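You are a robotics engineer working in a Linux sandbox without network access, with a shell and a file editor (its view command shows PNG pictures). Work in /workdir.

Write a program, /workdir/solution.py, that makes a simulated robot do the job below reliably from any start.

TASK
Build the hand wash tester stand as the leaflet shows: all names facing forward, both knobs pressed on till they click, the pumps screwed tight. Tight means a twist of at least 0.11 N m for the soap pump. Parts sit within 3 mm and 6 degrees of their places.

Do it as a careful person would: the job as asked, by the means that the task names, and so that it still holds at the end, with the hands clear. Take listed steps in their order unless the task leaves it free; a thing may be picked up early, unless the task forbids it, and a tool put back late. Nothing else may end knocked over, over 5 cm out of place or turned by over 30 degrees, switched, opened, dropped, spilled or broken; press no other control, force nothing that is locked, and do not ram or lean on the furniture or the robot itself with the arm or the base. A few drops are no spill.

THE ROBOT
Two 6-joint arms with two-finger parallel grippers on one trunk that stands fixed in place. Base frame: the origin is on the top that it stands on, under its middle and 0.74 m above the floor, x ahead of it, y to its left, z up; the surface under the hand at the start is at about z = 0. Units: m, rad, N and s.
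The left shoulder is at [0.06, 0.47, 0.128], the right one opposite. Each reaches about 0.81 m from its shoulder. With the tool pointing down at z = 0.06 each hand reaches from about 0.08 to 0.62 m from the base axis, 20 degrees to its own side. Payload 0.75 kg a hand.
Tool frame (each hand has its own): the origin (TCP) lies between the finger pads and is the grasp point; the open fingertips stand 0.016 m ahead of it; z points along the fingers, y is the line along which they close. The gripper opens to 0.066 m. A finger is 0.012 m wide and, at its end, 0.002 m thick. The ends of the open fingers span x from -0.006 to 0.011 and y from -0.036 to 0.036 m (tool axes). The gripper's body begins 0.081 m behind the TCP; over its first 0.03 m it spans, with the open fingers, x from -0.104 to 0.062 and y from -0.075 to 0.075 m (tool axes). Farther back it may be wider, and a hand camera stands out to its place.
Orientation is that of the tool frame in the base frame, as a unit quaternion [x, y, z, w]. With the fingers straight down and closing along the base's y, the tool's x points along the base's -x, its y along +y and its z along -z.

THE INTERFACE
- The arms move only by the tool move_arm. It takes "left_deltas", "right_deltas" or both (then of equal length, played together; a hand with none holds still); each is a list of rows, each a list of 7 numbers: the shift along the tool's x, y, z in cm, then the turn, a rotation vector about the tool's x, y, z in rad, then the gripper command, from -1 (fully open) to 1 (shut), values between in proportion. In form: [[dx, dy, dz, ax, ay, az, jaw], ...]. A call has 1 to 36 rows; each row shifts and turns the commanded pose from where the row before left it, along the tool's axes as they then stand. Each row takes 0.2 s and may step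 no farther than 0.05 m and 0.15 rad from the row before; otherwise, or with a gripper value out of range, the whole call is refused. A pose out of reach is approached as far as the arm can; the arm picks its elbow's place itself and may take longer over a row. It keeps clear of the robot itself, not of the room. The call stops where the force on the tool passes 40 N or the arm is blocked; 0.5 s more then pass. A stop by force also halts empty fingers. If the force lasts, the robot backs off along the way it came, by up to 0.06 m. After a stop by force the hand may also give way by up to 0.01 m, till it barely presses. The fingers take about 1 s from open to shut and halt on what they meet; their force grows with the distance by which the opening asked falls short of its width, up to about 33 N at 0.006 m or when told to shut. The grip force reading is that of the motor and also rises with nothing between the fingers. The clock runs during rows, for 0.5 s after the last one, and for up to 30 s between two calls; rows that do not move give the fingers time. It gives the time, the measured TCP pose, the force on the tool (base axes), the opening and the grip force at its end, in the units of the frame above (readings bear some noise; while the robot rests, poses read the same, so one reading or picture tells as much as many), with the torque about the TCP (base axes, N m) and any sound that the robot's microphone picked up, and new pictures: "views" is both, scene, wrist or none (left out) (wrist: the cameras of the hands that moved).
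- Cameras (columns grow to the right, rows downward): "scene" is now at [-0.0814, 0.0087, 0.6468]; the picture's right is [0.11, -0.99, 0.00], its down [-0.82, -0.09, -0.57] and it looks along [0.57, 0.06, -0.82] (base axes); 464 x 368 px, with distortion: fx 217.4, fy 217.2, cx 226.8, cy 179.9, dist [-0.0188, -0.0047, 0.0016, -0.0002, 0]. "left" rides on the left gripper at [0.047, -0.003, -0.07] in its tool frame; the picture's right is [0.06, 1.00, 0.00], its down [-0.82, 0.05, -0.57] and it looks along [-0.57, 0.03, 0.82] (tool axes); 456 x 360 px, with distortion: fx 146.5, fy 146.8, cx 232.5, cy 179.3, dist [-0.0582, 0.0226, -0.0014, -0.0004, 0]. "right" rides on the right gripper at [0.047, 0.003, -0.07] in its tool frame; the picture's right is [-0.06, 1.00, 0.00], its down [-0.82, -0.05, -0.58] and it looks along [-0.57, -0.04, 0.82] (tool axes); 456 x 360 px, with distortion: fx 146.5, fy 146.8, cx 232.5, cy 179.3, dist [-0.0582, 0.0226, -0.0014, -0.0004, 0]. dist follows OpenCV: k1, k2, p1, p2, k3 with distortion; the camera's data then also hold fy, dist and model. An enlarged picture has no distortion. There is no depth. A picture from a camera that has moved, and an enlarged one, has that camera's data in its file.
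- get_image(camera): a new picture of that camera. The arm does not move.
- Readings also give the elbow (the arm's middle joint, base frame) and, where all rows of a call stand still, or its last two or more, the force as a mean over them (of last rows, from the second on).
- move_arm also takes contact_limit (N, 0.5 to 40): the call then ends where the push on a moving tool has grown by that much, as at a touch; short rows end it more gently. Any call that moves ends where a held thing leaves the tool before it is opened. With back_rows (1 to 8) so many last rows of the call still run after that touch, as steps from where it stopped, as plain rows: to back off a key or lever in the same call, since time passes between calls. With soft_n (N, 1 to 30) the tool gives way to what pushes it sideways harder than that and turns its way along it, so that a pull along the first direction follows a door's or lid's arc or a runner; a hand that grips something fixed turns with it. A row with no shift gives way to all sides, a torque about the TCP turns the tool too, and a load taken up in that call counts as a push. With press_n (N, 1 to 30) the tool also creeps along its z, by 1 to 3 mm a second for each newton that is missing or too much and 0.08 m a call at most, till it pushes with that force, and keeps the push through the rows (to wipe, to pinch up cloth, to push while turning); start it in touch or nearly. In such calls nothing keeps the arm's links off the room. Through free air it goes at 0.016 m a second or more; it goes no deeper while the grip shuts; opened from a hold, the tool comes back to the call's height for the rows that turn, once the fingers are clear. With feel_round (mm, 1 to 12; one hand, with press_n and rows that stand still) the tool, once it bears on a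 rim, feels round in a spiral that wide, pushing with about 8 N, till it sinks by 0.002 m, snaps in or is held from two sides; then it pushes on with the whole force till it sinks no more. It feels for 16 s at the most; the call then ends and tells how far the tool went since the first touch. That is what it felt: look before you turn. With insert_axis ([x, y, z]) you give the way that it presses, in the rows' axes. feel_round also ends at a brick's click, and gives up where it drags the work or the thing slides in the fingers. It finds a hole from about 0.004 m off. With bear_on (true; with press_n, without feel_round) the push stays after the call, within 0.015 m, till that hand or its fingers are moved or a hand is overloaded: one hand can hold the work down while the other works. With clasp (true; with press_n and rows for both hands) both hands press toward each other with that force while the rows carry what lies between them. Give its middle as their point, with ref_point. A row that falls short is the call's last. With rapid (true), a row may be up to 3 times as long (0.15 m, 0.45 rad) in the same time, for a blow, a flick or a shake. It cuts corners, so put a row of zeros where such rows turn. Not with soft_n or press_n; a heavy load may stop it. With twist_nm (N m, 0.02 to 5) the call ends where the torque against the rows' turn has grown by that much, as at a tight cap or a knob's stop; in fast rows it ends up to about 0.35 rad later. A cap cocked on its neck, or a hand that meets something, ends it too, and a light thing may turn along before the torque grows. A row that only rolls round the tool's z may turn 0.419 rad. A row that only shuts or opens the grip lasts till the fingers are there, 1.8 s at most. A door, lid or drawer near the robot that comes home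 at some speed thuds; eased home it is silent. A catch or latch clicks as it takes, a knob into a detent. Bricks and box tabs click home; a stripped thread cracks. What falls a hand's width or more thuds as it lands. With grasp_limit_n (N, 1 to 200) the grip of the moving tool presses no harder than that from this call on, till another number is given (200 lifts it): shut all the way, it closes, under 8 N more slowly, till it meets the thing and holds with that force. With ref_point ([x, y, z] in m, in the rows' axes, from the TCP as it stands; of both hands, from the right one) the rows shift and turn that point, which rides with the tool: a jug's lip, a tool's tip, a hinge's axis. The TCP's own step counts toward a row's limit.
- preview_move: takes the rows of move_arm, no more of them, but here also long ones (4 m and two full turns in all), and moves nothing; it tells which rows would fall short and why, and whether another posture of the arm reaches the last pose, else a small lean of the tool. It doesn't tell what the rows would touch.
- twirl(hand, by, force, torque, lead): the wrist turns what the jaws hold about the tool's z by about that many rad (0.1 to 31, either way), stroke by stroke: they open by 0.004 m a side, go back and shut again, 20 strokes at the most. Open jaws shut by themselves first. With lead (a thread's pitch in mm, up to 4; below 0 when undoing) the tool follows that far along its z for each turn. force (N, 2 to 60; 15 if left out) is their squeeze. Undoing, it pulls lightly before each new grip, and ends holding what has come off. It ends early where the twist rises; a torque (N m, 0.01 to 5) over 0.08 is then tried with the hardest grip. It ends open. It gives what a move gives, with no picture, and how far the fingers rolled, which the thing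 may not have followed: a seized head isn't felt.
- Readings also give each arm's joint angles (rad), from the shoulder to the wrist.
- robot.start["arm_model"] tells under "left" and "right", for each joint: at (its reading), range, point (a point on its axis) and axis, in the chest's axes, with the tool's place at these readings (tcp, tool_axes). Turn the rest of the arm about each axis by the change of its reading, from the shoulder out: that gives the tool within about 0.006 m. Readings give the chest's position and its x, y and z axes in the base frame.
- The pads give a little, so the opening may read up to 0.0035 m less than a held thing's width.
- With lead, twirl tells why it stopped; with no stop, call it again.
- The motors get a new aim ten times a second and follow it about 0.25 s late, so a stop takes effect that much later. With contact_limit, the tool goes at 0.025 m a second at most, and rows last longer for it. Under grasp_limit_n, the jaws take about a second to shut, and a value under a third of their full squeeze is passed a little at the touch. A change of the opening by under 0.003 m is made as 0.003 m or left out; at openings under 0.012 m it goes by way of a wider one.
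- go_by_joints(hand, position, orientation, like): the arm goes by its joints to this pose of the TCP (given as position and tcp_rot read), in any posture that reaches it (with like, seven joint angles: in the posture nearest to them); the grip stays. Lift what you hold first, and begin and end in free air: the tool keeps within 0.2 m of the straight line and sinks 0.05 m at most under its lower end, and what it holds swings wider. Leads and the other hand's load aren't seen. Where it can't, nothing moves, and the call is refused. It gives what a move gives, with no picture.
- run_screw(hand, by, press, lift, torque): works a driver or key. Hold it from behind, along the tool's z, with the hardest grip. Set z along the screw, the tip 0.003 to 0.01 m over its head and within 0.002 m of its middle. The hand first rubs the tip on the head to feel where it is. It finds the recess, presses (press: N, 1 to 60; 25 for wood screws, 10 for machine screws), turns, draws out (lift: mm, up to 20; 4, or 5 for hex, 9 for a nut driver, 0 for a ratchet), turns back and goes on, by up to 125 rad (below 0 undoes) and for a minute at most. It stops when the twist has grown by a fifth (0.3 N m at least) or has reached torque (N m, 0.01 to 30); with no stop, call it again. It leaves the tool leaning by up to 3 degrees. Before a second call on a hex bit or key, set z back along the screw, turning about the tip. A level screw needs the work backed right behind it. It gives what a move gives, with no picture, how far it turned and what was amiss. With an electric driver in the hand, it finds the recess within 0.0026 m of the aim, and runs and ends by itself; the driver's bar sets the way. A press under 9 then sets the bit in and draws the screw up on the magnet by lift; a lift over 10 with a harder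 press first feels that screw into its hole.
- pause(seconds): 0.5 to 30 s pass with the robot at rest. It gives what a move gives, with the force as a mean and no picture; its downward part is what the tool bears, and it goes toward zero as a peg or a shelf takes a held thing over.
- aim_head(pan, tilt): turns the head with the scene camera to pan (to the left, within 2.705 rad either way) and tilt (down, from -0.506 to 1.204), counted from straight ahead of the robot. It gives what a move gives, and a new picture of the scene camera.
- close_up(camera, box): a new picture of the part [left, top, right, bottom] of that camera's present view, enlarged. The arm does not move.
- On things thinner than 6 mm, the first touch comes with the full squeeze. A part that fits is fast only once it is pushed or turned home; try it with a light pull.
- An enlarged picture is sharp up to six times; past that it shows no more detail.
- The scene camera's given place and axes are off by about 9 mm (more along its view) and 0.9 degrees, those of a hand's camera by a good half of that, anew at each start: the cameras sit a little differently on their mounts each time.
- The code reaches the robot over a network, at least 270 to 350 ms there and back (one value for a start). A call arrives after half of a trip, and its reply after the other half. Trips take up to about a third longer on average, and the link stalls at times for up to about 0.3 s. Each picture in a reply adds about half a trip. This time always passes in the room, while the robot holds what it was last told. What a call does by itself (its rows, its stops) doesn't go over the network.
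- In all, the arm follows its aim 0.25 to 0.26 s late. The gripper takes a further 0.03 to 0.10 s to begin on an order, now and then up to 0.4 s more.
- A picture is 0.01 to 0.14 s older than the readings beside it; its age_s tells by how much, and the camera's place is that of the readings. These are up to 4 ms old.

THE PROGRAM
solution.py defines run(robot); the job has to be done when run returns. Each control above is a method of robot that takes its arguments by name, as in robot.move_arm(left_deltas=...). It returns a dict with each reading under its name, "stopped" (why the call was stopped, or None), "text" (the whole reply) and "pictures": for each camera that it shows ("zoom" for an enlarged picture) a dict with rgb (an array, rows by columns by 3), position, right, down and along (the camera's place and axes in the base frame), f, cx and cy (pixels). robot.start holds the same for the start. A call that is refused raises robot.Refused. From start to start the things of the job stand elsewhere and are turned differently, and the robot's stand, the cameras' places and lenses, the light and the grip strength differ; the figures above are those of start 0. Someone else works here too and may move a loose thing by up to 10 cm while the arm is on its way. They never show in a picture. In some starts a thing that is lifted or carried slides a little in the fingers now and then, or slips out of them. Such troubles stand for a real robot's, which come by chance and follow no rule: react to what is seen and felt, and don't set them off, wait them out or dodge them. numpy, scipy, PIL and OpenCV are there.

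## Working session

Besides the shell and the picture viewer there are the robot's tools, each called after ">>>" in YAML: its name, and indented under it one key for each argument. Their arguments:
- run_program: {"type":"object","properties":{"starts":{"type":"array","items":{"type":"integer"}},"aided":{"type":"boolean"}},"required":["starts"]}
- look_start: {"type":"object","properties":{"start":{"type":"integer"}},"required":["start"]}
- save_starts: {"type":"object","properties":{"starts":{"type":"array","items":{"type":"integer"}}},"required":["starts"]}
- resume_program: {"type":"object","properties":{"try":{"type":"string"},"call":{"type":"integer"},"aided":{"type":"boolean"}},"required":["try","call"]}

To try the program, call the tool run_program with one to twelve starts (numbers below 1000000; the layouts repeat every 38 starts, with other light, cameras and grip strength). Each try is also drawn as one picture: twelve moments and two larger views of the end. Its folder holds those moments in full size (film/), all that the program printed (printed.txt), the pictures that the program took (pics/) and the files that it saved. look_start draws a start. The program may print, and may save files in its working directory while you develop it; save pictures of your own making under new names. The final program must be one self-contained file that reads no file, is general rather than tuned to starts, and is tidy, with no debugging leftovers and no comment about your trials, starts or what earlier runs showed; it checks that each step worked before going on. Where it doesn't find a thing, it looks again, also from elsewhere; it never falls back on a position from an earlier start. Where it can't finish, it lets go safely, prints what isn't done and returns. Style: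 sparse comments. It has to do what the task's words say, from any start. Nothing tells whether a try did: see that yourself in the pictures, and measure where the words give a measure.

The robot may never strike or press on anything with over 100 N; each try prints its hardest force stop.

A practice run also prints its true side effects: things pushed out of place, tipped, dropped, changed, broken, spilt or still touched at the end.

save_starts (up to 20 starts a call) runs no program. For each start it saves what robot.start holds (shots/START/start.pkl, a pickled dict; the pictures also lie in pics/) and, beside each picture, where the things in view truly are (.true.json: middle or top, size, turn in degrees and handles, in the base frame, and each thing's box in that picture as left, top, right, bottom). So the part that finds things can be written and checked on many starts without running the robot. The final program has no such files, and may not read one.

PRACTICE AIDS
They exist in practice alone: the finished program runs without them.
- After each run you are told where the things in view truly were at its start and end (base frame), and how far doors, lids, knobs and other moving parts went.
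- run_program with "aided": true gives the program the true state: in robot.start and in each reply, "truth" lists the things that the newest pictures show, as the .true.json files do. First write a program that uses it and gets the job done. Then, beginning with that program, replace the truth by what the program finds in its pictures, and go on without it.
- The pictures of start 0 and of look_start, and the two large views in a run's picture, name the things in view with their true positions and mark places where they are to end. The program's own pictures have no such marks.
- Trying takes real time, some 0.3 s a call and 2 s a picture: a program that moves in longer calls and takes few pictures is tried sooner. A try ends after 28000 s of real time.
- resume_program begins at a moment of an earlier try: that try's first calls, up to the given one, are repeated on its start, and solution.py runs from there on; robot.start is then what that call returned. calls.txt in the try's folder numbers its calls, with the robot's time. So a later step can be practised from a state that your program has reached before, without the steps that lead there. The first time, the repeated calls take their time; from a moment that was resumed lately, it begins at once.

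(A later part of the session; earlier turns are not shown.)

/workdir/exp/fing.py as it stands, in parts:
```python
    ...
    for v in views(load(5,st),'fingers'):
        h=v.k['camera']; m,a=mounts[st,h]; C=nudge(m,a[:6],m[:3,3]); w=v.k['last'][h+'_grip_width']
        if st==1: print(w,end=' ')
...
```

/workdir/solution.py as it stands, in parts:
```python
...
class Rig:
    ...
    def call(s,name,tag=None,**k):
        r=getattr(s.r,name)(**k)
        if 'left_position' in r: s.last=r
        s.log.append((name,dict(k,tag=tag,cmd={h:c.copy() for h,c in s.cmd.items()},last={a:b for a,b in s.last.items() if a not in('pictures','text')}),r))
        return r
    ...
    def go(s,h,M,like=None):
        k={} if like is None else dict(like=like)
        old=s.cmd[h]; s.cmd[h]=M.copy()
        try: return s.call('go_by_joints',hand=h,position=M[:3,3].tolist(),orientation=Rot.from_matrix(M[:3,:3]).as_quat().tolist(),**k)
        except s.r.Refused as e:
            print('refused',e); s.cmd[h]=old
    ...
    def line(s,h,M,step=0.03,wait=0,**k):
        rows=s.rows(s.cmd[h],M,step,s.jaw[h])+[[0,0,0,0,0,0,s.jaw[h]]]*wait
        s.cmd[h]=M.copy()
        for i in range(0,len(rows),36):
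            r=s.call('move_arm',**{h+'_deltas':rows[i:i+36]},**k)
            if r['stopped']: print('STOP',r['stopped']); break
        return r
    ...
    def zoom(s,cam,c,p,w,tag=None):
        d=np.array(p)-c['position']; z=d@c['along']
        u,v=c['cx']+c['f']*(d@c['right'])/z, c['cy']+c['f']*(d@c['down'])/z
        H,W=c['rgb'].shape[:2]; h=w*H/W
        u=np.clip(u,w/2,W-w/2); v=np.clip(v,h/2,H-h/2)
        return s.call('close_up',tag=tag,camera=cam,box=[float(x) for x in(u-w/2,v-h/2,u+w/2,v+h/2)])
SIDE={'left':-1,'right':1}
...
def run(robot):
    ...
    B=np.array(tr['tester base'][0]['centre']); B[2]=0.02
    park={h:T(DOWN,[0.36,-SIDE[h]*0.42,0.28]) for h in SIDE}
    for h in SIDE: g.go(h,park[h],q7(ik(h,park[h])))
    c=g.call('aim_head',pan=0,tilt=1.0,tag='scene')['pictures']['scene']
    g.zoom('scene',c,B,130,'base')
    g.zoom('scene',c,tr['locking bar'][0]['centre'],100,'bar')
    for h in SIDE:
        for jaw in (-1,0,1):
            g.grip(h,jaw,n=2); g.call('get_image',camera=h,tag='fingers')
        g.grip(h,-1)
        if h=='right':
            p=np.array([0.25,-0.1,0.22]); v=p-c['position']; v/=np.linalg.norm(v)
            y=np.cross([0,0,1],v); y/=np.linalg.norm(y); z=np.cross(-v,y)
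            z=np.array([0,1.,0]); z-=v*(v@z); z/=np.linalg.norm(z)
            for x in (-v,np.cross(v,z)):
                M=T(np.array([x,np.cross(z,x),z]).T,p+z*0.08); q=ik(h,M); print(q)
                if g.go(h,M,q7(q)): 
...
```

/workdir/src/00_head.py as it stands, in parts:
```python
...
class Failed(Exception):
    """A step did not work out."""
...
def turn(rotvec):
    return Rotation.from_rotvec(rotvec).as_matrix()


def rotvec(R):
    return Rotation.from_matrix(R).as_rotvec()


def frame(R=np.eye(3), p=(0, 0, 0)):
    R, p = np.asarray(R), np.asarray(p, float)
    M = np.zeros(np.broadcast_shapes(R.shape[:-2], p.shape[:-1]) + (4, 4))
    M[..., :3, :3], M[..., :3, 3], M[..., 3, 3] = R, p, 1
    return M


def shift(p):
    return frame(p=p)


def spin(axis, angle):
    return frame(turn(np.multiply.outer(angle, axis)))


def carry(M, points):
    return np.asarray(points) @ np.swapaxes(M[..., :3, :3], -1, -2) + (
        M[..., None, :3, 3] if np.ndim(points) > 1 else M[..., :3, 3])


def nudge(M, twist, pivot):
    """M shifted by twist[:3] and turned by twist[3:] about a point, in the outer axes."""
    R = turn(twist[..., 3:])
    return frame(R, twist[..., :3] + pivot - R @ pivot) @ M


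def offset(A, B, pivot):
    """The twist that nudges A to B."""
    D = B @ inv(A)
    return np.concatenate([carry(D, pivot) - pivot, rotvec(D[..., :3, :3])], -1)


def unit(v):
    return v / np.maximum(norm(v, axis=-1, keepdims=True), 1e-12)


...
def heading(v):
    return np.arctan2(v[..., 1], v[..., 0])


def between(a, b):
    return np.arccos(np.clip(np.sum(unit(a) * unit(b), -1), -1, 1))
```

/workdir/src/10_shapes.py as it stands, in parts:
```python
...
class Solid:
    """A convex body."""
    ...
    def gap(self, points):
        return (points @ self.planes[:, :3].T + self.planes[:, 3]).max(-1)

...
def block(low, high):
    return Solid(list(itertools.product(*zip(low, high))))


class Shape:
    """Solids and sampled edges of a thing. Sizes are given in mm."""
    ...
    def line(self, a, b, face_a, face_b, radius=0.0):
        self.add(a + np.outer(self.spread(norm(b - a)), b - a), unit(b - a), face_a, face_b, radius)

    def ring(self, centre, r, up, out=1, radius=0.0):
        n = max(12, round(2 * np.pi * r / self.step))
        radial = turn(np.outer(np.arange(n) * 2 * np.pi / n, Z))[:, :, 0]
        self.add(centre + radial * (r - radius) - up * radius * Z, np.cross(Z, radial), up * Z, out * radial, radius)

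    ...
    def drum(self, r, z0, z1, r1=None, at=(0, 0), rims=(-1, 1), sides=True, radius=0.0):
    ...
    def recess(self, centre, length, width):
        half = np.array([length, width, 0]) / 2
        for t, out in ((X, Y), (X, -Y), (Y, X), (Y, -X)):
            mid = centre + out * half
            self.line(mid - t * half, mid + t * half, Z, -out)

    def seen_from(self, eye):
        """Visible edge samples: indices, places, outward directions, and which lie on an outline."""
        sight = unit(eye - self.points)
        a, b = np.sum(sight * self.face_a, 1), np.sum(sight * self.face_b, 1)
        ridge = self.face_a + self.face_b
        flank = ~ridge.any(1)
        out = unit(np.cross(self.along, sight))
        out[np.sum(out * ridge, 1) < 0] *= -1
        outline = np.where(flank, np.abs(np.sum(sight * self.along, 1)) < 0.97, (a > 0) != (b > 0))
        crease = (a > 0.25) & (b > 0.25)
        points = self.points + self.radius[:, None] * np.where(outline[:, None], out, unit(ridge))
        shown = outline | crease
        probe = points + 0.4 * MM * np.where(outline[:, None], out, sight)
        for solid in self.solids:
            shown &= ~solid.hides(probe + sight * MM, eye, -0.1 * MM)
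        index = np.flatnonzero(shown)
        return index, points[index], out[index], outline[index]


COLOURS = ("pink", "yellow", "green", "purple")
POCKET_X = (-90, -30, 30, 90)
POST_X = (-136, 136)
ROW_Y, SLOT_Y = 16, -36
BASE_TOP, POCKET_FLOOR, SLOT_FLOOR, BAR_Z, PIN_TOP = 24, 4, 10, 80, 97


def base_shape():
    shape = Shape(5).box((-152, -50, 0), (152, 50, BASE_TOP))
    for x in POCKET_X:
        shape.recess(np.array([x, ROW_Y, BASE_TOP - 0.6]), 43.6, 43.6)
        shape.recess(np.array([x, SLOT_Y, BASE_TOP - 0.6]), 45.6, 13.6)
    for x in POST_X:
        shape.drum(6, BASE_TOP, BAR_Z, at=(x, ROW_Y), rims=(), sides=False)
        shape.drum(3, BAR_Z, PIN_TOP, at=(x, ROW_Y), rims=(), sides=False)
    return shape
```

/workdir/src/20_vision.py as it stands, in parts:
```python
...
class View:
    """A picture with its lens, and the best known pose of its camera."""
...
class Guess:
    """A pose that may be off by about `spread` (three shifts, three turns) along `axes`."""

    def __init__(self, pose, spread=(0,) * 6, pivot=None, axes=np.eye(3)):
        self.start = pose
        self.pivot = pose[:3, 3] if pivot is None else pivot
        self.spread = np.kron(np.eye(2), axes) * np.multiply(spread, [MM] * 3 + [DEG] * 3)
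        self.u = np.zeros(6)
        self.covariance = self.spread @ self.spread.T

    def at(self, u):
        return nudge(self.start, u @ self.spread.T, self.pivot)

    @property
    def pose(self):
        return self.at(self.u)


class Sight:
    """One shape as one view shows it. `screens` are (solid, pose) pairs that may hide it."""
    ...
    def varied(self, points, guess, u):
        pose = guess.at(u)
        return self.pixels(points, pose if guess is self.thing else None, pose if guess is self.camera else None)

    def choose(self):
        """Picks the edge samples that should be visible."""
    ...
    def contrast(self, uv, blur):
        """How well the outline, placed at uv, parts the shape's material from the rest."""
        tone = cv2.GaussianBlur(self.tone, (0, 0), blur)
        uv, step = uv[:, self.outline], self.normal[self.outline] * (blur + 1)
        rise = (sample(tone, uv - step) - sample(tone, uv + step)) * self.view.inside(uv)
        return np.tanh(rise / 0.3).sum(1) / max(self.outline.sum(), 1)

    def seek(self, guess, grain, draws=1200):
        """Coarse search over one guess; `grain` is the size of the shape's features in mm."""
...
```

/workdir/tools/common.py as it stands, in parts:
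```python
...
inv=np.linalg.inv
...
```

View /workdir/view/a.png

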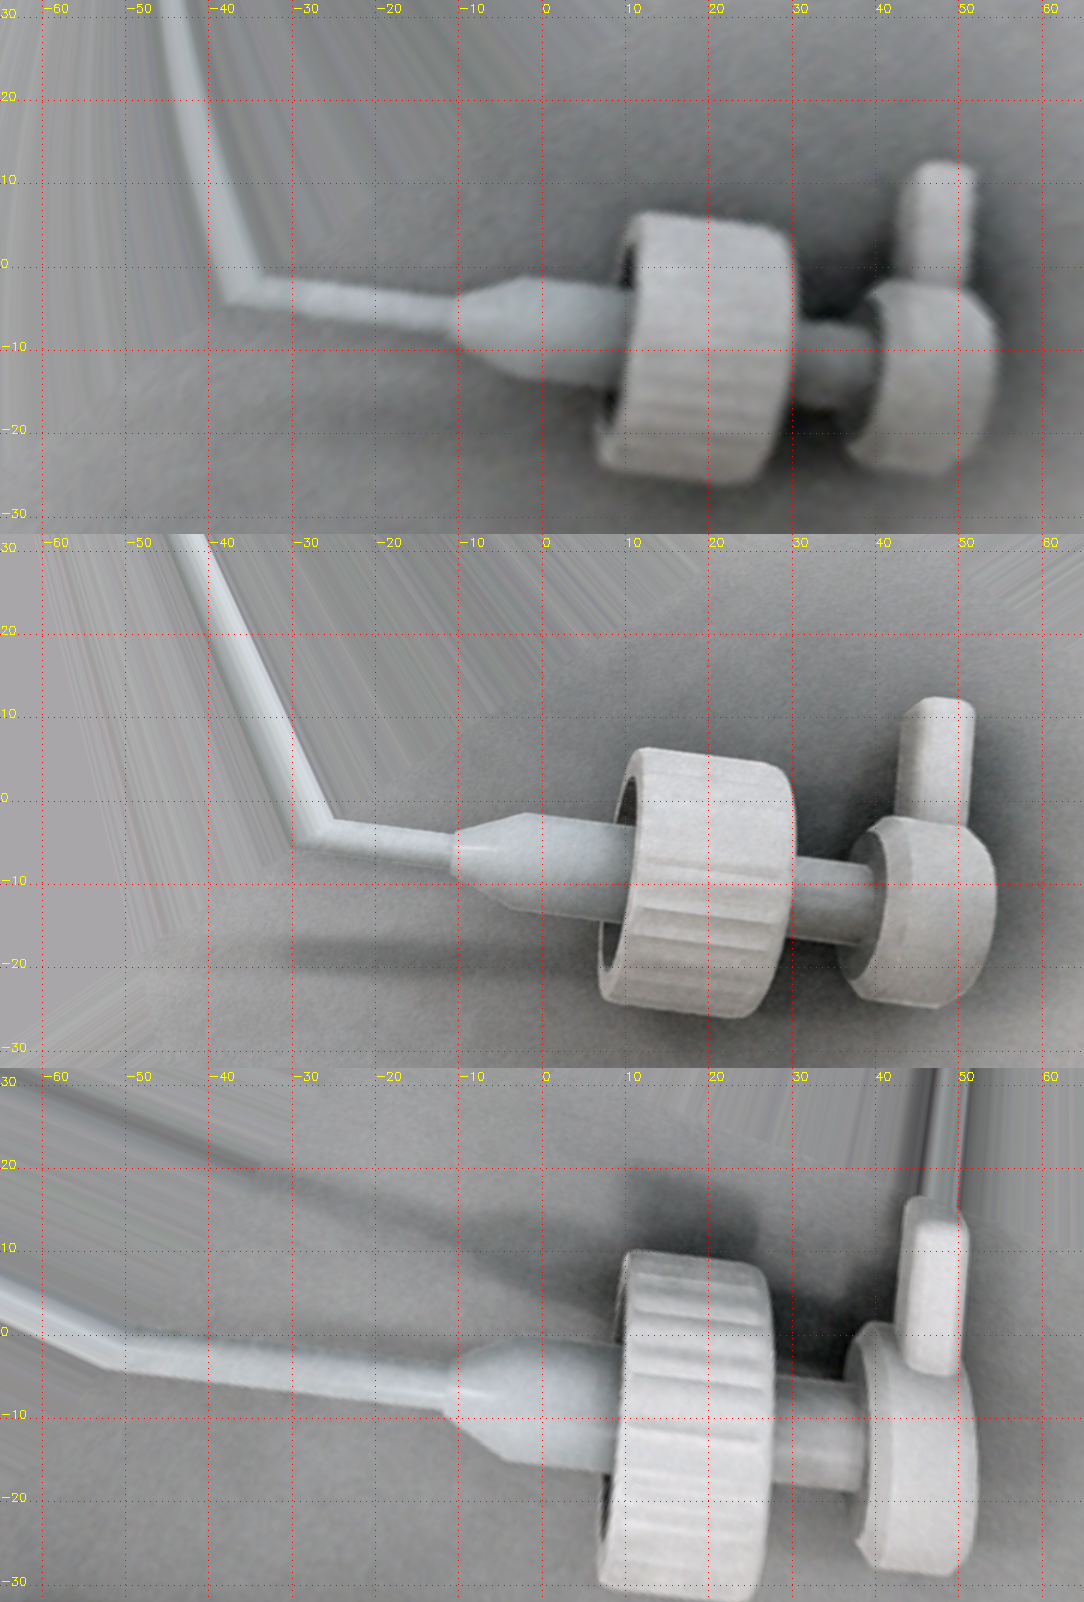

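```bash
cd /workdir
python3 - <<'EOF'
p='src/10_shapes.py'; s=open(p).read()
s=s.split('COLOURS =')[0]
s=s.replace('''            self.line(mid - t * half, mid + t * half, Z, -out)
''','''            self.line(mid - t * half, mid + t * half, Z, -Z - 0.01 * out)
''')
s=s.replace('''    def seen_from(self, eye):''','''    @property
    def corners(self):
        return np.vstack([solid.corners for solid in self.solids])

    def seen_from(self, eye):''')
s+='''COLOURS = ("pink", "yellow", "green", "purple")
POCKET_X = (-90, -30, 30, 90)
POST_X = (-136, 136)
ROW_Y, SLOT_Y = 15.8, -35.1
BASE_TOP, POCKET_FLOOR, SLOT_FLOOR, BAR_Z, PIN_TOP = 28, 6, 14, 80, 97
SHOULDER, NECK_TOP = 72, 94


def base_shape():
    shape = Shape(5).box((-152, -50, 0), (152, 50, BASE_TOP))
    shape.solids = [block(np.multiply((-152, -50, 0), MM), np.multiply((152, 50, BASE_TOP - 0.5), MM))]
    for x in POCKET_X:
        shape.recess(np.array([x, ROW_Y, BASE_TOP - 0.5]), 43.7, 43.7)
        shape.recess(np.array([x, SLOT_Y, BASE_TOP - 0.5]), 45.7, 13.7)
    for x in POST_X:
        shape.drum(6, BASE_TOP, BAR_Z, at=(x, ROW_Y), rims=(), sides=False)
        shape.drum(3, BAR_Z, PIN_TOP, at=(x, ROW_Y), rims=(), sides=False)
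    return shape


def bottle_shape():
    return Shape(2.5).box((-21, -21, 0), (21, 21, SHOULDER), 2).drum(11, SHOULDER, NECK_TOP, rims=(1,))


def tile_shape():
    return Shape(2).box((-22, -6, 0), (22, 6, 30), 1.5)


def bar_shape():
    shape = Shape(3).box((-150, -20, 0), (150, 20, 7))
    for x in POCKET_X:
        shape.ring(np.array([x, 0, 7]), 12.3, 1, -1)
    for x in POST_X:
        shape.ring(np.array([x, 0, 7]), 3.5, 1, -1)
    return shape


def knob_shape():
    return Shape(1.5).drum(10, 0, 14).drum(10, 14, 18, 7, rims=(1,), sides=False)


def pump_shape(nozzle=True):
    shape = Shape(1.8).drum(15, 0, 18, radius=0.8).drum(4.5, 18, 29, rims=()).drum(11, 29, 42, radius=1.8)
    shape.drum(5.5, -12, 0, rims=()).drum(2.2, -20, -12, 5.5, rims=()).drum(2, -65, -20, rims=(-1,))
    return shape.box((-4, -26, 34), (4, -8, 41), 1.5) if nozzle else shape


def holder_shape():
    return Shape(4).box((-55, -55, 0), (55, 55, 74))


def finger_shape(side):
    """A finger, from its tip's inner face. Only the edges that the hand's camera sees are sampled."""
    shape, mirror, facing = Shape(2), np.array([1, side, 1]), unit(np.array([47, 0, -80.0]))
    for a, b, out in (((9.05, -0.4, 15.9), (16.25, 15.5, -20), X + side * Y),
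                      ((-1.2, -0.2, 15.9), (-15.7, 3.4, -30), -side * Y),
                      ((9.05, -0.1, 15.9), (-1.2, -0.2, 15.9), -side * Y)):
        shape.line(a * mirror, b * mirror, facing, 0.01 * out - facing)
    for sections in (((16, -1.2, 9, 0, 0.5), (-40, -19, 20.3, 4, 24.5)),
                     ((-38, -19, 20, 4, 24), (-52, -27, 30, 5, 29), (-76, -25, 25, 7, 29))):
        shape.solids.append(Solid([np.array([x, y, z]) * mirror * MM for z, x0, x1, y0, y1 in sections
                                   for x in (x0, x1) for y in (y0, y1)]))
    return shape


FINGERS = {side: finger_shape(side) for side in (-1, 1)}


'''
open(p,'w').write(s)
EOF
cat > src/30_arm.py <<'EOF'
# ---------------------------------------------------------------- arms

UPPER, FORE, HAND = np.array([0.06, 0, 0.3]), 0.3, 0.1998
JOINT_LOW = np.array([-2.0, -1.2, 0.4, -2.9, 0.25, -2.97])
JOINT_HIGH = np.array([2.0, 1.17, 2.85, 2.9, 2.12, 2.97])
FRICTION = np.array([6.3, 11, 8.5, 2, 2.5, 6.5]) * 1e-3
OPEN = 0.066


def beads(a, b, r0, r1, n):
    return np.column_stack([np.linspace(a, b, n), np.linspace(r0, r1, n)]) * MM


FINGER_BALLS = np.vstack([beads((x0, 1, 15), (x1, 4.5, 3), 1.5, 4, 4) for x0, x1 in ((0, -2), (8, 8))]
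                         + [beads((x0, 6.5, -4), (x1, 17, -52), 5.5, 15, 6) for x0, x1 in ((-3, -15), (8, 16))])
HAND_BALLS = np.vstack([beads((x, -65, -89), (x, 65, -89), 23, 23, 7) for x in (-12, 12)]
                       + [beads((55, 0, -85), (40, 0, -88), 20, 16, 2), beads((0, 0, -120), (0, 0, -200), 40, 48, 3),
                          beads((-50, 0, -128), (-105, 0, -122), 30, 38, 3)])
UPPER_BALLS = np.vstack([beads((0, 0, 150), (0, 0, 300), 24, 24, 4), beads((60, 0, 300), (60, 0, 300), 55, 55, 1)])
FORE_BALLS = beads((0, 0, 60), (0, 0, 250), 38, 42, 4)


def place_balls(M, balls):
    centres = carry(M, balls[:, :3])
    return np.concatenate([centres, np.broadcast_to(balls[:, 3:], centres.shape[:-1] + (1,))], -1)


def hand_balls(opening):
    finger = FINGER_BALLS + [0, opening / 2, 0, 0]
    return np.vstack([finger, finger * [1, -1, 1, 1], HAND_BALLS])


class Link:
    """The connection to the robot, with its latest readings."""

    def __init__(self, robot):
        self.robot, self.state = robot, robot.start

    def call(self, name, **arguments):
        try:
            reply = getattr(self.robot, name)(**arguments)
        except self.robot.Refused as refusal:
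            raise Failed(f"{name} was refused: {refusal}")
        if "left_position" in reply:
            self.state = reply
        return reply


class Camera:
    def __init__(self, link, name):
        self.link, self.name = link, name
        self.wide = View(link.robot.start["pictures"][name])
        self.error = np.eye(4)

    def eye(self):
        return self.wide.given @ self.error

    def locate(self, view):
        view.pose = view.given @ self.error
        return view

    def shoot(self, points=None, margin=8):
        """A picture, enlarged so that it just holds the given points."""
        if points is None:
            return self.locate(View(self.link.call("get_image", camera=self.name)["pictures"][self.name]))
        size = self.wide.size
        local = carry(inv(self.eye()), points)
        uv = np.clip(local[:, :2] / np.maximum(local[:, 2:], 0.005) * self.wide.focal + self.wide.centre, 0, size)
        low, high = uv.min(0) - margin, uv.max(0) + margin
        half = size * np.clip(max((high - low) / size), 1 / 6, 0.98) / 2
        middle = np.clip((low + high) / 2, half, size - half)
        box = np.round([*(middle - half), *(middle + half)]).astype(int).tolist()
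        return self.locate(View(self.link.call("close_up", camera=self.name, box=box)["pictures"]["zoom"]))


class Arm(Camera):
    """One arm and its camera. Joint angles and poses are the true ones, as far as calibration knows them."""

    def __init__(self, link, name):
        super().__init__(link, name)
        self.side = 1 if name == "left" else -1
        self.shoulder = np.array([0.06, 0.47 * self.side, 0.128])
        self.zero = np.zeros(6)
        self.mount = self.nominal_mount = inv(self.read_pose()) @ self.wide.given
        self.aim = None
        self.jaw = OPEN
        self.trim = np.zeros((2, 6))
        self.held = self.grasp = None

    def reading(self, key):
        return self.link.state[f"{self.name}_{key}"]

    def read_pose(self):
        return frame(Rotation.from_quat(self.reading("tcp_rot")).as_matrix(), self.reading("position"))

    @property
    def q(self):
        return self.solve(self.read_pose()) + self.zero

    @property
    def pose(self):
        return self.tool(self.q)

    @property
    def opening(self):
        return self.reading("grip_width")

    def links(self, q):
        q = np.moveaxis(q, -1, 0)
        upper = shift(self.shoulder) @ spin(Z, q[0]) @ spin(Y, q[1])
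        fore = upper @ shift(UPPER) @ spin(Y, q[2])
        return upper, fore, fore @ shift(FORE * Z) @ spin(Z, q[3]) @ spin(Y, q[4]) @ spin(Z, q[5]) @ shift(HAND * Z)

    def tool(self, q):
        return self.links(q)[2]

    def solve(self, M):
        wrist = M[..., :3, 3] - HAND * M[..., :3, 2] - self.shoulder
        a, crank, d = norm(UPPER), np.arctan2(UPPER[0], UPPER[2]), norm(wrist, axis=-1)
        lean = between(wrist, Z) - np.arccos(np.clip((a * a + d * d - FORE ** 2) / (2 * a * d), -1, 1))
        bend = np.pi - np.arccos(np.clip((a * a + FORE ** 2 - d * d) / (2 * a * FORE), -1, 1))
        N = spin(Y, -lean - bend) @ spin(Z, -heading(wrist)) @ M
        return np.stack([heading(wrist), lean - crank, bend + crank, np.arctan2(N[..., 1, 2], N[..., 0, 2]),
                         np.arccos(np.clip(N[..., 2, 2], -1, 1)), np.arctan2(N[..., 2, 1], -N[..., 2, 0])], -1)

    @staticmethod
    def leeway(q):
        return np.minimum(q - JOINT_LOW, JOINT_HIGH - q).min(-1)

    def balls(self, q, opening):
        upper, fore, tool = self.links(q)
        return np.concatenate([place_balls(tool, hand_balls(opening)), place_balls(upper, UPPER_BALLS),
                               place_balls(fore, FORE_BALLS)], -2)

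    def sag(self, q):
        """How far the weight of the arm turns the shoulder and the elbow past their commands."""
        upper, fore, tool = self.links(q)
        masses = [(0.8, carry(upper, [0.02, 0, 0.2])), (0.73, carry(fore, 0.185 * Z)), (0.66, carry(tool, -0.1 * Z))]
        sag = np.zeros(6)
        for joint, link in ((1, upper), (2, fore)):
            moment = sum(np.cross(at - link[:3, 3], -9.81 * mass * Z) for mass, at in masses[joint - 1:])
            sag[joint] = 0.003 * moment @ link[:3, 1]
        return sag

    def eye(self):
        return self.pose @ self.mount

    def locate(self, view):
        view.q = self.solve(view.given @ inv(self.nominal_mount)) + self.zero
        view.tool = self.tool(view.q)
        view.pose = view.tool @ self.mount
        view.fingers = [(solid, inv(self.mount) @ shift(side * self.opening / 2 * Y))
                        for side, finger in FINGERS.items() for solid in finger.solids]
        return view

    def take_over(self):
        """Commands the present pose anew, so that the commanded pose is known."""
        self.aim = self.tool(self.q - self.zero - self.sag(self.q))
        self.link.call("go_by_joints", hand=self.name, position=self.aim[:3, 3].tolist(),
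                       orientation=Rotation.from_matrix(self.aim[:3, :3]).as_quat().tolist(),
                       like=self.reading("joint angles"))

    def send(self, aims, **options):
        """Plays commanded poses; returns the reply, which tells of any stop."""
        rows, last = [], self.aim
        for aim in aims:
            step = inv(last) @ aim
            n = int(max(norm(step[:3, 3]) / 0.049, norm(rotvec(step[:3, :3])) / 0.149)) + 1
            for i in range(n):
                part = rotvec(step[:3, :3]) / n
                move = turn(-i * part) @ step[:3, 3] / n
                last = last @ frame(turn(part), move)
                rows.append(([*np.round([*move * 100, *part], 7).tolist(), float(1 - 2 * self.jaw / OPEN)], last))
        for first in range(0, len(rows), 36):
            chunk = rows[first:first + 36]
            reply = self.link.call("move_arm", **{f"{self.name}_deltas": [row for row, _ in chunk]}, **options)
            self.aim = chunk[-1][1]
            if reply["stopped"]:
                self.aim = self.read_pose()
                break
        return reply

    def follow(self, path, start=None, dwell=1, **options):
        """Moves through joint angles, leading each joint by its sag and its friction."""
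        last, aims, way = self.q if start is None else start, [], np.zeros(6)
        for q in path:
            way = np.clip(way + (q - last) / 0.0008, -1, 1)
            lead = way * (FRICTION + np.where(way > 0, *self.trim))
            aims.append(self.tool(q - self.zero - self.sag(q) + lead))
            last = q
        if dwell:
            aims += aims[-1:] * dwell + [self.tool(last - self.zero - self.sag(last) + np.subtract(*self.trim) / 2)]
        return self.send(aims, **options)

    def straight(self, start, goal, step):
        """Joint angles along a straight way of the tool."""
        twist = offset(start, goal, start[:3, 3])
        n = int(max(norm(twist[:3]) / step, norm(twist[3:]) / 0.1)) + 1
        path = self.solve(nudge(start, np.outer(np.arange(1, n + 1) / n, twist), start[:3, 3]))
        jump = np.abs(np.diff(np.vstack([self.solve(start), path]), axis=0)).max()
        if self.leeway(path).min() < min(self.leeway(self.solve(start)), 0) - 0.06 or jump > 1:
            raise Failed(f"the {self.name} hand can't go straight there")
        return path

    def glide(self, goal, step=0.012, start=None, dwell=1, **options):
        start = self.q if start is None else start
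        return self.follow(self.straight(self.tool(start), goal, step), start, dwell, **options)

    def learn(self, before, wanted, after):
        """Adjusts the friction lead by what a small free move fell short or overshot."""
        for j in np.flatnonzero(np.abs(wanted - before) > 0.0008):
            way = np.sign(wanted[j] - before[j])
            row = int(way < 0)
            self.trim[row, j] = np.clip(self.trim[row, j] + 0.7 * way * (wanted[j] - after[j]), -0.008, 0.008)

    def grip(self, opening, **options):
        self.jaw = np.clip(opening, 0, OPEN)
        return self.send([self.aim] * 2, **options)


EOF
cat > src/40_room.py <<'EOF'
# ---------------------------------------------------------------- keeping clear

WALL_Y, WALL_X = 0.572, 0.745
FIXTURES = [
    Shape(9).drum(52, 0, 45).solids[0],
    block((-0.03, -0.03, 0), (0.03, 0.03, 0.8)),
    block((-0.16, -0.07, 0.55), (0.03, 0.07, 0.8)),
    *[Shape(9).drum(105, 0, 80, at=(60, y)).solids[0] for y in (-470, 470)],
    Solid([(x, y, z) for y in (-0.23, 0.26) for x, z in ((0.505, 0), (0.62, 0.3), (0.75, 0.3), (0.75, 0))]),
    block((0.17, -1.0, 0), (0.52, -0.462, 0.05)),
    block((0.5, -1.0, 0), (0.75, -0.6, 0.3)),
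]


def clearance(balls, obstacles, cap=0.05, floor=True):
    """The least gap, for each set of balls, to the table, the walls and the obstacles."""
    centres, radii = balls[..., :3], balls[..., 3]
    gaps = np.minimum(WALL_Y - centres[..., 1], WALL_X - centres[..., 0])
    gaps = np.minimum((np.minimum(gaps, centres[..., 2] + 0.003) if floor else gaps) - radii, cap)
    for solid, pose in obstacles:
        corners = carry(pose, solid.corners)
        low, high = corners.min(0), corners.max(0)
        near = centres[..., 2] < high[2] + radii + cap
        for axis in (0, 1):
            near &= np.abs(centres[..., axis] - (low[axis] + high[axis]) / 2) < (high[axis] - low[axis]) / 2 + radii + cap
        if near.any():
            gaps[near] = np.minimum(gaps[near], solid.gap(carry(inv(pose), centres[near])) - radii[near])
    return gaps.min(-1)


def ramp(arm, a, b, pace=1.0):
    """Evenly spaced joint angles from a to b, one for each row of a move."""
    probe = arm.tool(np.linspace(a, b, 9))
    length = norm(np.diff(probe[:, :3, 3], axis=0), axis=1).max() * 8
    angle = norm(rotvec((inv(probe[:-1]) @ probe[1:])[:, :3, :3]), axis=1).max() * 8
    n = int(max(length / 0.04, angle / 0.135, np.abs(b - a).max() / 0.18) / pace) + 1
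    return np.linspace(a, b, n + 1)[1:]


class Room:
    """The robot, the things on its table, and free ways between them."""

    def __init__(self, robot):
        self.link = Link(robot)
        self.head = Camera(self.link, "scene")
        self.arms = [Arm(self.link, "left"), Arm(self.link, "right")]
        self.things = []

    def other(self, arm):
        return self.arms[arm is self.arms[0]]

    def screens(self, *ignored):
        return [(solid, thing.pose) for thing in self.things if thing.pose is not None and thing not in ignored
                for solid in thing.shape.solids]

    def obstacles(self, *ignored):
        return [(solid, np.eye(4)) for solid in FIXTURES] + self.screens(*ignored)

    def transit_gap(self, arm, path):
        balls = arm.balls(path, arm.opening)
        if arm.held:
            balls = np.concatenate([balls, place_balls(arm.tool(path) @ arm.grasp, arm.held.kind.balls)], -2)
        other = self.other(arm)
        theirs = other.balls(other.q, other.opening)[::2]
        apart = norm(balls[:, ::2, None, :3] - theirs[:, :3], axis=-1) - balls[:, ::2, None, 3] - theirs[:, 3]
        return np.minimum(clearance(balls, self.obstacles(arm.held)), apart.min((1, 2)) - 0.02)

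    def route(self, arm, goal, margin):
        start = arm.q
        ends = np.minimum(self.transit_gap(arm, np.array([start, goal])) - 0.003, margin)

        def free(a, b):
            path = ramp(arm, a, b, 0.35)
            along = [np.abs(path - end).max(1) for end in (start, goal)]
            needed = np.minimum(np.minimum(ends[0] + 0.04 * along[0], ends[1] + 0.04 * along[1]), margin)
            return np.all(self.transit_gap(arm, path) >= needed)

        def raised(q):
            lifts = [shift(h * Z + back * unit(arm.shoulder - arm.tool(q)[:3, 3]) * [1, 1, 0])
                     for h, back in ((0.04, 0), (0.08, 0.01), (0.13, 0.04), (0.18, 0.08))]
            ups = arm.solve(np.array(lifts) @ arm.tool(q))
            return [up for up in ups if arm.leeway(up) > 0 and np.abs(up - q).max() < 1.5 and free(q, up)]

        if free(start, goal):
            return [goal]
        firsts, lasts = [start] + raised(start), [goal] + raised(goal)
        pairs = sorted(itertools.product(range(len(firsts)), range(len(lasts))), key=sum)
        for i, j in pairs[1:]:
            if free(firsts[i], lasts[j]):
                return [firsts[i], lasts[j], goal]
        rng = np.random.default_rng(0)
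        for width in np.linspace(0.1, 0.8, 250):
            first, last = firsts[rng.integers(len(firsts))], lasts[rng.integers(len(lasts))]
            via = first + (last - first) * rng.uniform(0, 1, 6) + rng.normal(0, width, 6) * [0.5, 0.5, 0.7, 1, 1, 1]
            if arm.leeway(via) > 0 and free(first, via) and free(via, last):
                return [first, via, last, goal]
        raise Failed(f"no free way for the {arm.name} arm")

    def travel(self, arm, pose, margin=0.02):
        stops = [arm.q] + self.route(arm, arm.solve(pose), margin)
        path = np.vstack([ramp(arm, a, b) for a, b in zip(stops, stops[1:])])
        if len(path) > 2:
            path = np.vstack([path[:-1], path[-1] + np.outer([0.4, 0.1, 0], path[-2] - path[-1])])
        stopped = arm.follow(path)["stopped"]
        if stopped:
            raise Failed(stopped)

    def park(self, *arms):
        for arm in arms or self.arms:
            pose = shift((0.36, 0.43 * arm.side, 0.29)) @ spin(Y, np.pi)
            if np.abs(arm.q - arm.solve(pose)).max() > 0.15:
                self.travel(arm, pose)


EOF
cat > src/50_calibration.py <<'EOF'
# ---------------------------------------------------------------- calibration

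def whitener(covariance, floor):
    return np.linalg.cholesky(inv(covariance + np.diag(np.repeat(floor, 3) ** 2))).T


def finger_sights(view, opening, mount):
    view.fingers = []
    return [Sight(view, shape, "black", Guess(shift(side * opening / 2 * Y)), mount) for side, shape in FINGERS.items()]


def find_mount(arm, views):
    """Where the camera sits on the hand, from the open fingers in its pictures."""
    mount = Guess(arm.nominal_mount, (6, 6, 6, 0.5, 0.5, 0.5))
    sights = [sight for view in views for sight in finger_sights(view, arm.opening, mount)]
    best, width = np.zeros((1, 6)), 1.2
    rng = np.random.default_rng(0)
    for blur in (6, 4, 2.5, 1.5):
        tries = best[rng.integers(len(best), size=500)] + rng.normal(0, width, (500, 6)) * [1, 1, 1, 0, 0, 0]
        score = sum(s.contrast(s.varied(s.points, mount, tries), blur) for s in sights[:6] if s.choose())
        best, width = tries[np.argsort(-score)[:6]], width * 0.4
        mount.u = best[0]
    fit(sights)
    return mount


def viewpoints(target, distances, count, tilt=1.1, seed=0):
    """Random tool poses whose camera has the target in clear view, beside the fingers."""
    rng = np.random.default_rng(seed)
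    lean, roll = rng.uniform(-np.pi, np.pi, (2, count))
    poses = spin(Z, lean) @ spin(Y, np.pi - rng.uniform(0, tilt, count)) @ spin(Z, roll)
    ahead = np.outer(rng.uniform(*distances, count), unit(np.array([-0.12, 0, 1]))) + [0.047, 0, -0.07]
    return shift(target) @ poses @ shift(-ahead)


def calibration_poses(room, arm, target, count):
    poses = viewpoints(target, (0.22, 0.42), 4000)
    q = arm.solve(poses)
    q = q[(arm.leeway(q) > 0.2) & (poses[:, 2, 3] > 0.19) & (np.abs(q[:, 3]) < 1.6)]
    q = q[room.transit_gap(arm, q) > 0.04]
    chosen = [arm.q]
    for _ in range(count):
        apart = norm((q[:, None] - np.array(chosen)) * [2, 2, 1.5, 1, 1.5, 0.5], axis=2).min(1)
        chosen.append(q[np.argmax(apart)])
    return arm.tool(np.array(sorted(chosen[1:], key=lambda q: q[3] + q[5])))


def adjust(room, base, records, mounts):
    """Solves for the joints' zeros, the cameras' places and the base's pose. Returns each record's misfit."""
    per_arm = np.concatenate([np.array([1, 1, 1, 3, 3, 5]) * DEG, np.repeat([6 * MM, 0.5 * DEG], 3)])
    spread = np.concatenate([per_arm, per_arm, np.array([6, 6, 10]) * MM, np.full(3, 0.7 * DEG),
                             np.array([20, 20, 0.2]) * MM, np.array([0.05, 0.05, 3]) * DEG])
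    start = base.pose

    def apply(u):
        x = (u * spread).reshape(-1, 6)
        for arm, zero, twist in zip(room.arms, x[0:4:2], x[1:4:2]):
            arm.zero, arm.mount = zero, nudge(arm.nominal_mount, twist, arm.nominal_mount[:3, 3])
        room.head.error = nudge(np.eye(4), x[4], np.zeros(3))
        base.pose = nudge(start, x[5], start[:3, 3])

    def misfits(u):
        apply(u)
        rows = [weight @ offset(seen.pose, then @ inv(base.pose) @ camera.locate(view).pose, seen.pivot)
                for camera, view, then, seen, weight in records]
        rows += [whitener(seen.covariance, (0.4 * MM, 0.1 * DEG)) @ offset(seen.pose, arm.mount, seen.pivot)
                 for arm, seen in mounts.items()]
        return np.concatenate(rows + [u])

    result = least_squares(misfits, least_squares(misfits, np.zeros(36), max_nfev=6).x, loss="soft_l1", f_scale=2, max_nfev=12)
    return norm(misfits(result.x)[:6 * len(records)].reshape(-1, 6), axis=1)


def base_record(room, base, camera, view, spread):
    """Measures a camera's pose against the base."""
    rough = Guess(view.pose, spread)
    sight = Sight(view, base.shape, "wood", Guess(base.pose), rough, room.screens(base))
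    sight.seek(rough, 6, 3000)
    fit([sight], (5, 3))
    sight.camera = seen = Guess(rough.pose, (30, 30, 30, 10, 10, 10), base.pose[:3, 3])
    fit([sight])
    if sight.share < 0.75 or sight.count < 80:
        return []
    return [(camera, view, base.pose, seen, whitener(0.2 * seen.covariance, (0.25 * MM, 0.08 * DEG)))]


def calibrate(room, base):
    """Looks at the base from many sides and fits the arms' errors. False if the pictures don't agree."""
    corners = carry(base.pose, base.shape.corners)
    records, mounts = base_record(room, base, room.head, room.head.shoot(corners), (3, 3, 3, 0.2, 0.2, 0.2)), {}
    for arm in room.arms:
        views, nominal = [], []
        for pose in calibration_poses(room, arm, base.pose[:3, 3], 9):
            room.travel(arm, pose, 0.035)
            views.append(arm.shoot())
            nominal.append(offset(arm.nominal_mount, inv(arm.read_pose()) @ views[-1].given, np.zeros(3)))
        room.park(arm)
        arm.nominal_mount = nudge(arm.nominal_mount, np.mean(nominal, 0), np.zeros(3))
        mounts[arm] = find_mount(arm, views)
        arm.mount = mounts[arm].pose
        for view in views:
            records += base_record(room, base, arm, arm.locate(view), (10, 10, 10, 3, 3, 4))
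    good = [record for record, misfit in zip(records, adjust(room, base, records, mounts)) if misfit < 7]
    if min(sum(record[0] is arm for record in good) for arm in room.arms) < 7:
        return False
    misfit = adjust(room, base, good, mounts)
    note("calibrated", len(records), misfit.round(1), [(a.zero / DEG, offset(a.nominal_mount, a.mount, a.mount[:3, 3]) / U6) for a in room.arms])
    return True


EOF
cat > exp/debug.py <<'EOF'
import pickle, time
np.set_printoptions(precision=2,suppress=True,linewidth=220)
U6=np.array([MM]*3+[DEG]*3)
LOG=[]; _out=open('debug.txt','w'); _now=[0,0]; TRUTH={}
def note(*a):
    print('[%d %.0fs]'%tuple(_now),*[round(float(x),3) if isinstance(x,(float,np.floating)) else x for x in a],file=_out,flush=True)
_call=Link.call
def _logged(self,name,**k):
    _now[0]+=1
    r=_call(self,name,**k); _now[1]=self.state['time_s']
    if 'truth' in r: TRUTH['now']=r['truth']
    extra=[l for l in r['text'].split('\n') if not l.startswith(('left_','right_','chest','head pan','time_s','left joints allow','right joints allow')) and 'times; it has' not in l and l.strip()]
    if extra and name!='get_image': note('   >>',name,{a:b for a,b in k.items() if 'deltas' not in a},' | '.join(extra))
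    return r
Link.call=_logged
EOF
cat > exp/e3.py <<'EOF'
class T_:
    def __init__(s,name,shape,pose): s.name=name; s.shape=shape; s.pose=pose
def run(robot):
    room=Room(robot); shapes=dict(base=base_shape(),bottle=bottle_shape(),tile=tile_shape(),bar=bar_shape(),knob=knob_shape(),pump=Shape(5).drum(55,0,45))
    for t in robot.start['truth']:
        k=t['name'].split()[-1]
        if k in shapes: room.things.append(T_(t['name'],shapes[k],frame(turn(Z*t['yaw']*DEG),[*t['centre'][:2],max(0,t['foot_top_z'][0])])))
    room.things.append(T_('holder',holder_shape(),shift((.385,-.27,0))))
    for a in room.arms: a.take_over()
    room.park()
    room.head.wide=View(room.link.call('aim_head',pan=0,tilt=1.0)['pictures']['scene'])
    base=room.things[0]; b0=base.pose.copy()
    print(calibrate(room,base), offset(b0,base.pose,b0[:3,3])/U6)
    out=[]
    for x in ((0.03,0.3),(0.28,0.68)):
        for y in ((-.48,-.14),(-.17,.17),(.14,.5)):
            out.append(('survey',room.head.shoot(np.array([(a,b,c) for a in x for b in y for c in (0,.05)]),0)))
    for name,arm,n,d in (('green tester bottle',0,4,(.18,.22)),('purple scent tile',0,3,(.16,.2)),('locking bar',0,2,(.25,.3)),('post',0,3,(.2,.25)),('locking knob',1,3,(.14,.2)),('soap pump',1,4,(.18,.24)),('holder',1,2,(.25,.3)),('locking bar',1,2,(.2,.3))):
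        arm=room.arms[arm]; room.park(room.other(arm))
        th=[t for t in room.things if t.name==name]
        P=carry(th[len(th)//2].pose,th[len(th)//2].shape.corners) if th else carry(base.pose,np.array([(-.155,-.05,0),(-.06,.05,0),(-.136,.016,.1)]))
        poses=viewpoints((P.min(0)+P.max(0))/2,d,3000,1.3); q=arm.solve(poses); k=(arm.leeway(q)>.1)&(abs(q[:,3])<1.6); q=q[k]; poses=poses[k]; k=room.transit_gap(arm,q)>.03; poses=poses[k]
        ch=[np.array([0,0,-1.])]
        for i in range(n):
            j=np.argmax(norm(poses[:,None,:3,2]-np.array(ch),axis=2).min(1)); ch.append(poses[j,:3,2])
            room.travel(arm,poses[j]); out.append((name,arm.shoot(P)))
    # fine positioning
    rng=np.random.default_rng(1); room.travel(arm,shift((.3,-.06,.16))@spin(Y,np.pi)); v=arm.shoot(P)
    for i in range(8):
        goal=nudge(v.tool,rng.normal(0,[.002]*3+[.01]*3),v.tool[:3,3]); errs=[]
        for j in range(3):
            arm.glide(goal,start=v.q,dwell=2); w=arm.shoot(P); arm.learn(v.q,arm.solve(goal),w.q); v=w; errs.append(offset(goal,v.tool,goal[:3,3])[:3]/MM)
        note(*errs,(v.q-arm.solve(goal))*1000,arm.trim.ravel()*1000)
    pickle.dump(dict(views=[(n,dict(v.__dict__,fingers=[(s.corners,p) for s,p in v.fingers],maps={})) for n,v in out],truth=robot.start['truth'],base=base.pose),open('log.pkl','wb'))
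EOF
cat src/*.py exp/debug.py exp/e3.py > solution.py
```

```text
(no output)
```

>>> run_program:
  starts: [4]
  aided: true

```text
start 4: the program ran to its end; ended at 381 s after 157 calls; force stops 0; side effects: none; picture: runs/006_start4/film.png
truly, at the start (base frame, m): tester base middle [0.319, 0.011, 0.048], turned -86.0 degrees; pink tester bottle middle [0.506, 0.274, 0.047], turned -123.0 degrees; pink scent tile middle [0.277, 0.234, 0.015], turned -164.0 degrees; yellow tester bottle middle [0.583, 0.388, 0.047], turned 126.0 degrees; yellow scent tile middle [0.134, 0.235, 0.015], turned -175.0 degrees; green tester bottle middle [0.358, 0.386, 0.047], turned -39.0 degrees; green scent tile middle [0.131, 0.134, 0.015], turned -101.0 degrees; purple tester bottle middle [0.395, 0.225, 0.047], turned -23.0 degrees; purple scent tile middle [0.115, 0.024, 0.015], turned 142.0 degrees; locking bar middle [0.447, -0.029, 0.015], turned -86.0 degrees; soap pump middle [0.453, -0.367, 0.019], turned 77.0 degrees; soap pump middle [0.217, -0.097, 0.019], turned -55.0 degrees; soap pump middle [0.229, -0.252, 0.019], turned -143.0 degrees; soap pump middle [0.385, -0.38, 0.019], turned -143.0 degrees; locking knob middle [0.202, 0.046, 0.009], turned 50.0 degrees; locking knob middle [0.189, -0.194, 0.009], turned 79.0 degrees
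truly, at the end (base frame, m): tester base middle [0.319, 0.011, 0.048], turned -86.0 degrees; pink tester bottle middle [0.506, 0.274, 0.047], turned -123.0 degrees; pink scent tile middle [0.277, 0.234, 0.015], turned -164.0 degrees; yellow tester bottle middle [0.583, 0.388, 0.047], turned 126.0 degrees; yellow scent tile middle [0.134, 0.235, 0.015], turned -175.0 degrees; green tester bottle middle [0.358, 0.386, 0.047], turned -39.0 degrees; green scent tile middle [0.131, 0.134, 0.015], turned -101.0 degrees; purple tester bottle middle [0.395, 0.225, 0.047], turned -23.0 degrees; purple scent tile middle [0.115, 0.024, 0.015], turned 142.0 degrees; locking bar middle [0.447, -0.029, 0.015], turned -86.0 degrees; soap pump middle [0.453, -0.367, 0.019], turned 77.0 degrees; soap pump middle [0.217, -0.097, 0.019], turned -55.0 degrees; soap pump middle [0.229, -0.252, 0.019], turned -143.0 degrees; soap pump middle [0.385, -0.38, 0.019], turned -143.0 degrees; locking knob middle [0.202, 0.046, 0.009], turned 50.0 degrees; locking knob middle [0.189, -0.194, 0.009], turned 79.0 degrees
True [ 7.16 -0.99  0.44 -0.18 -0.05 -0.78]
```

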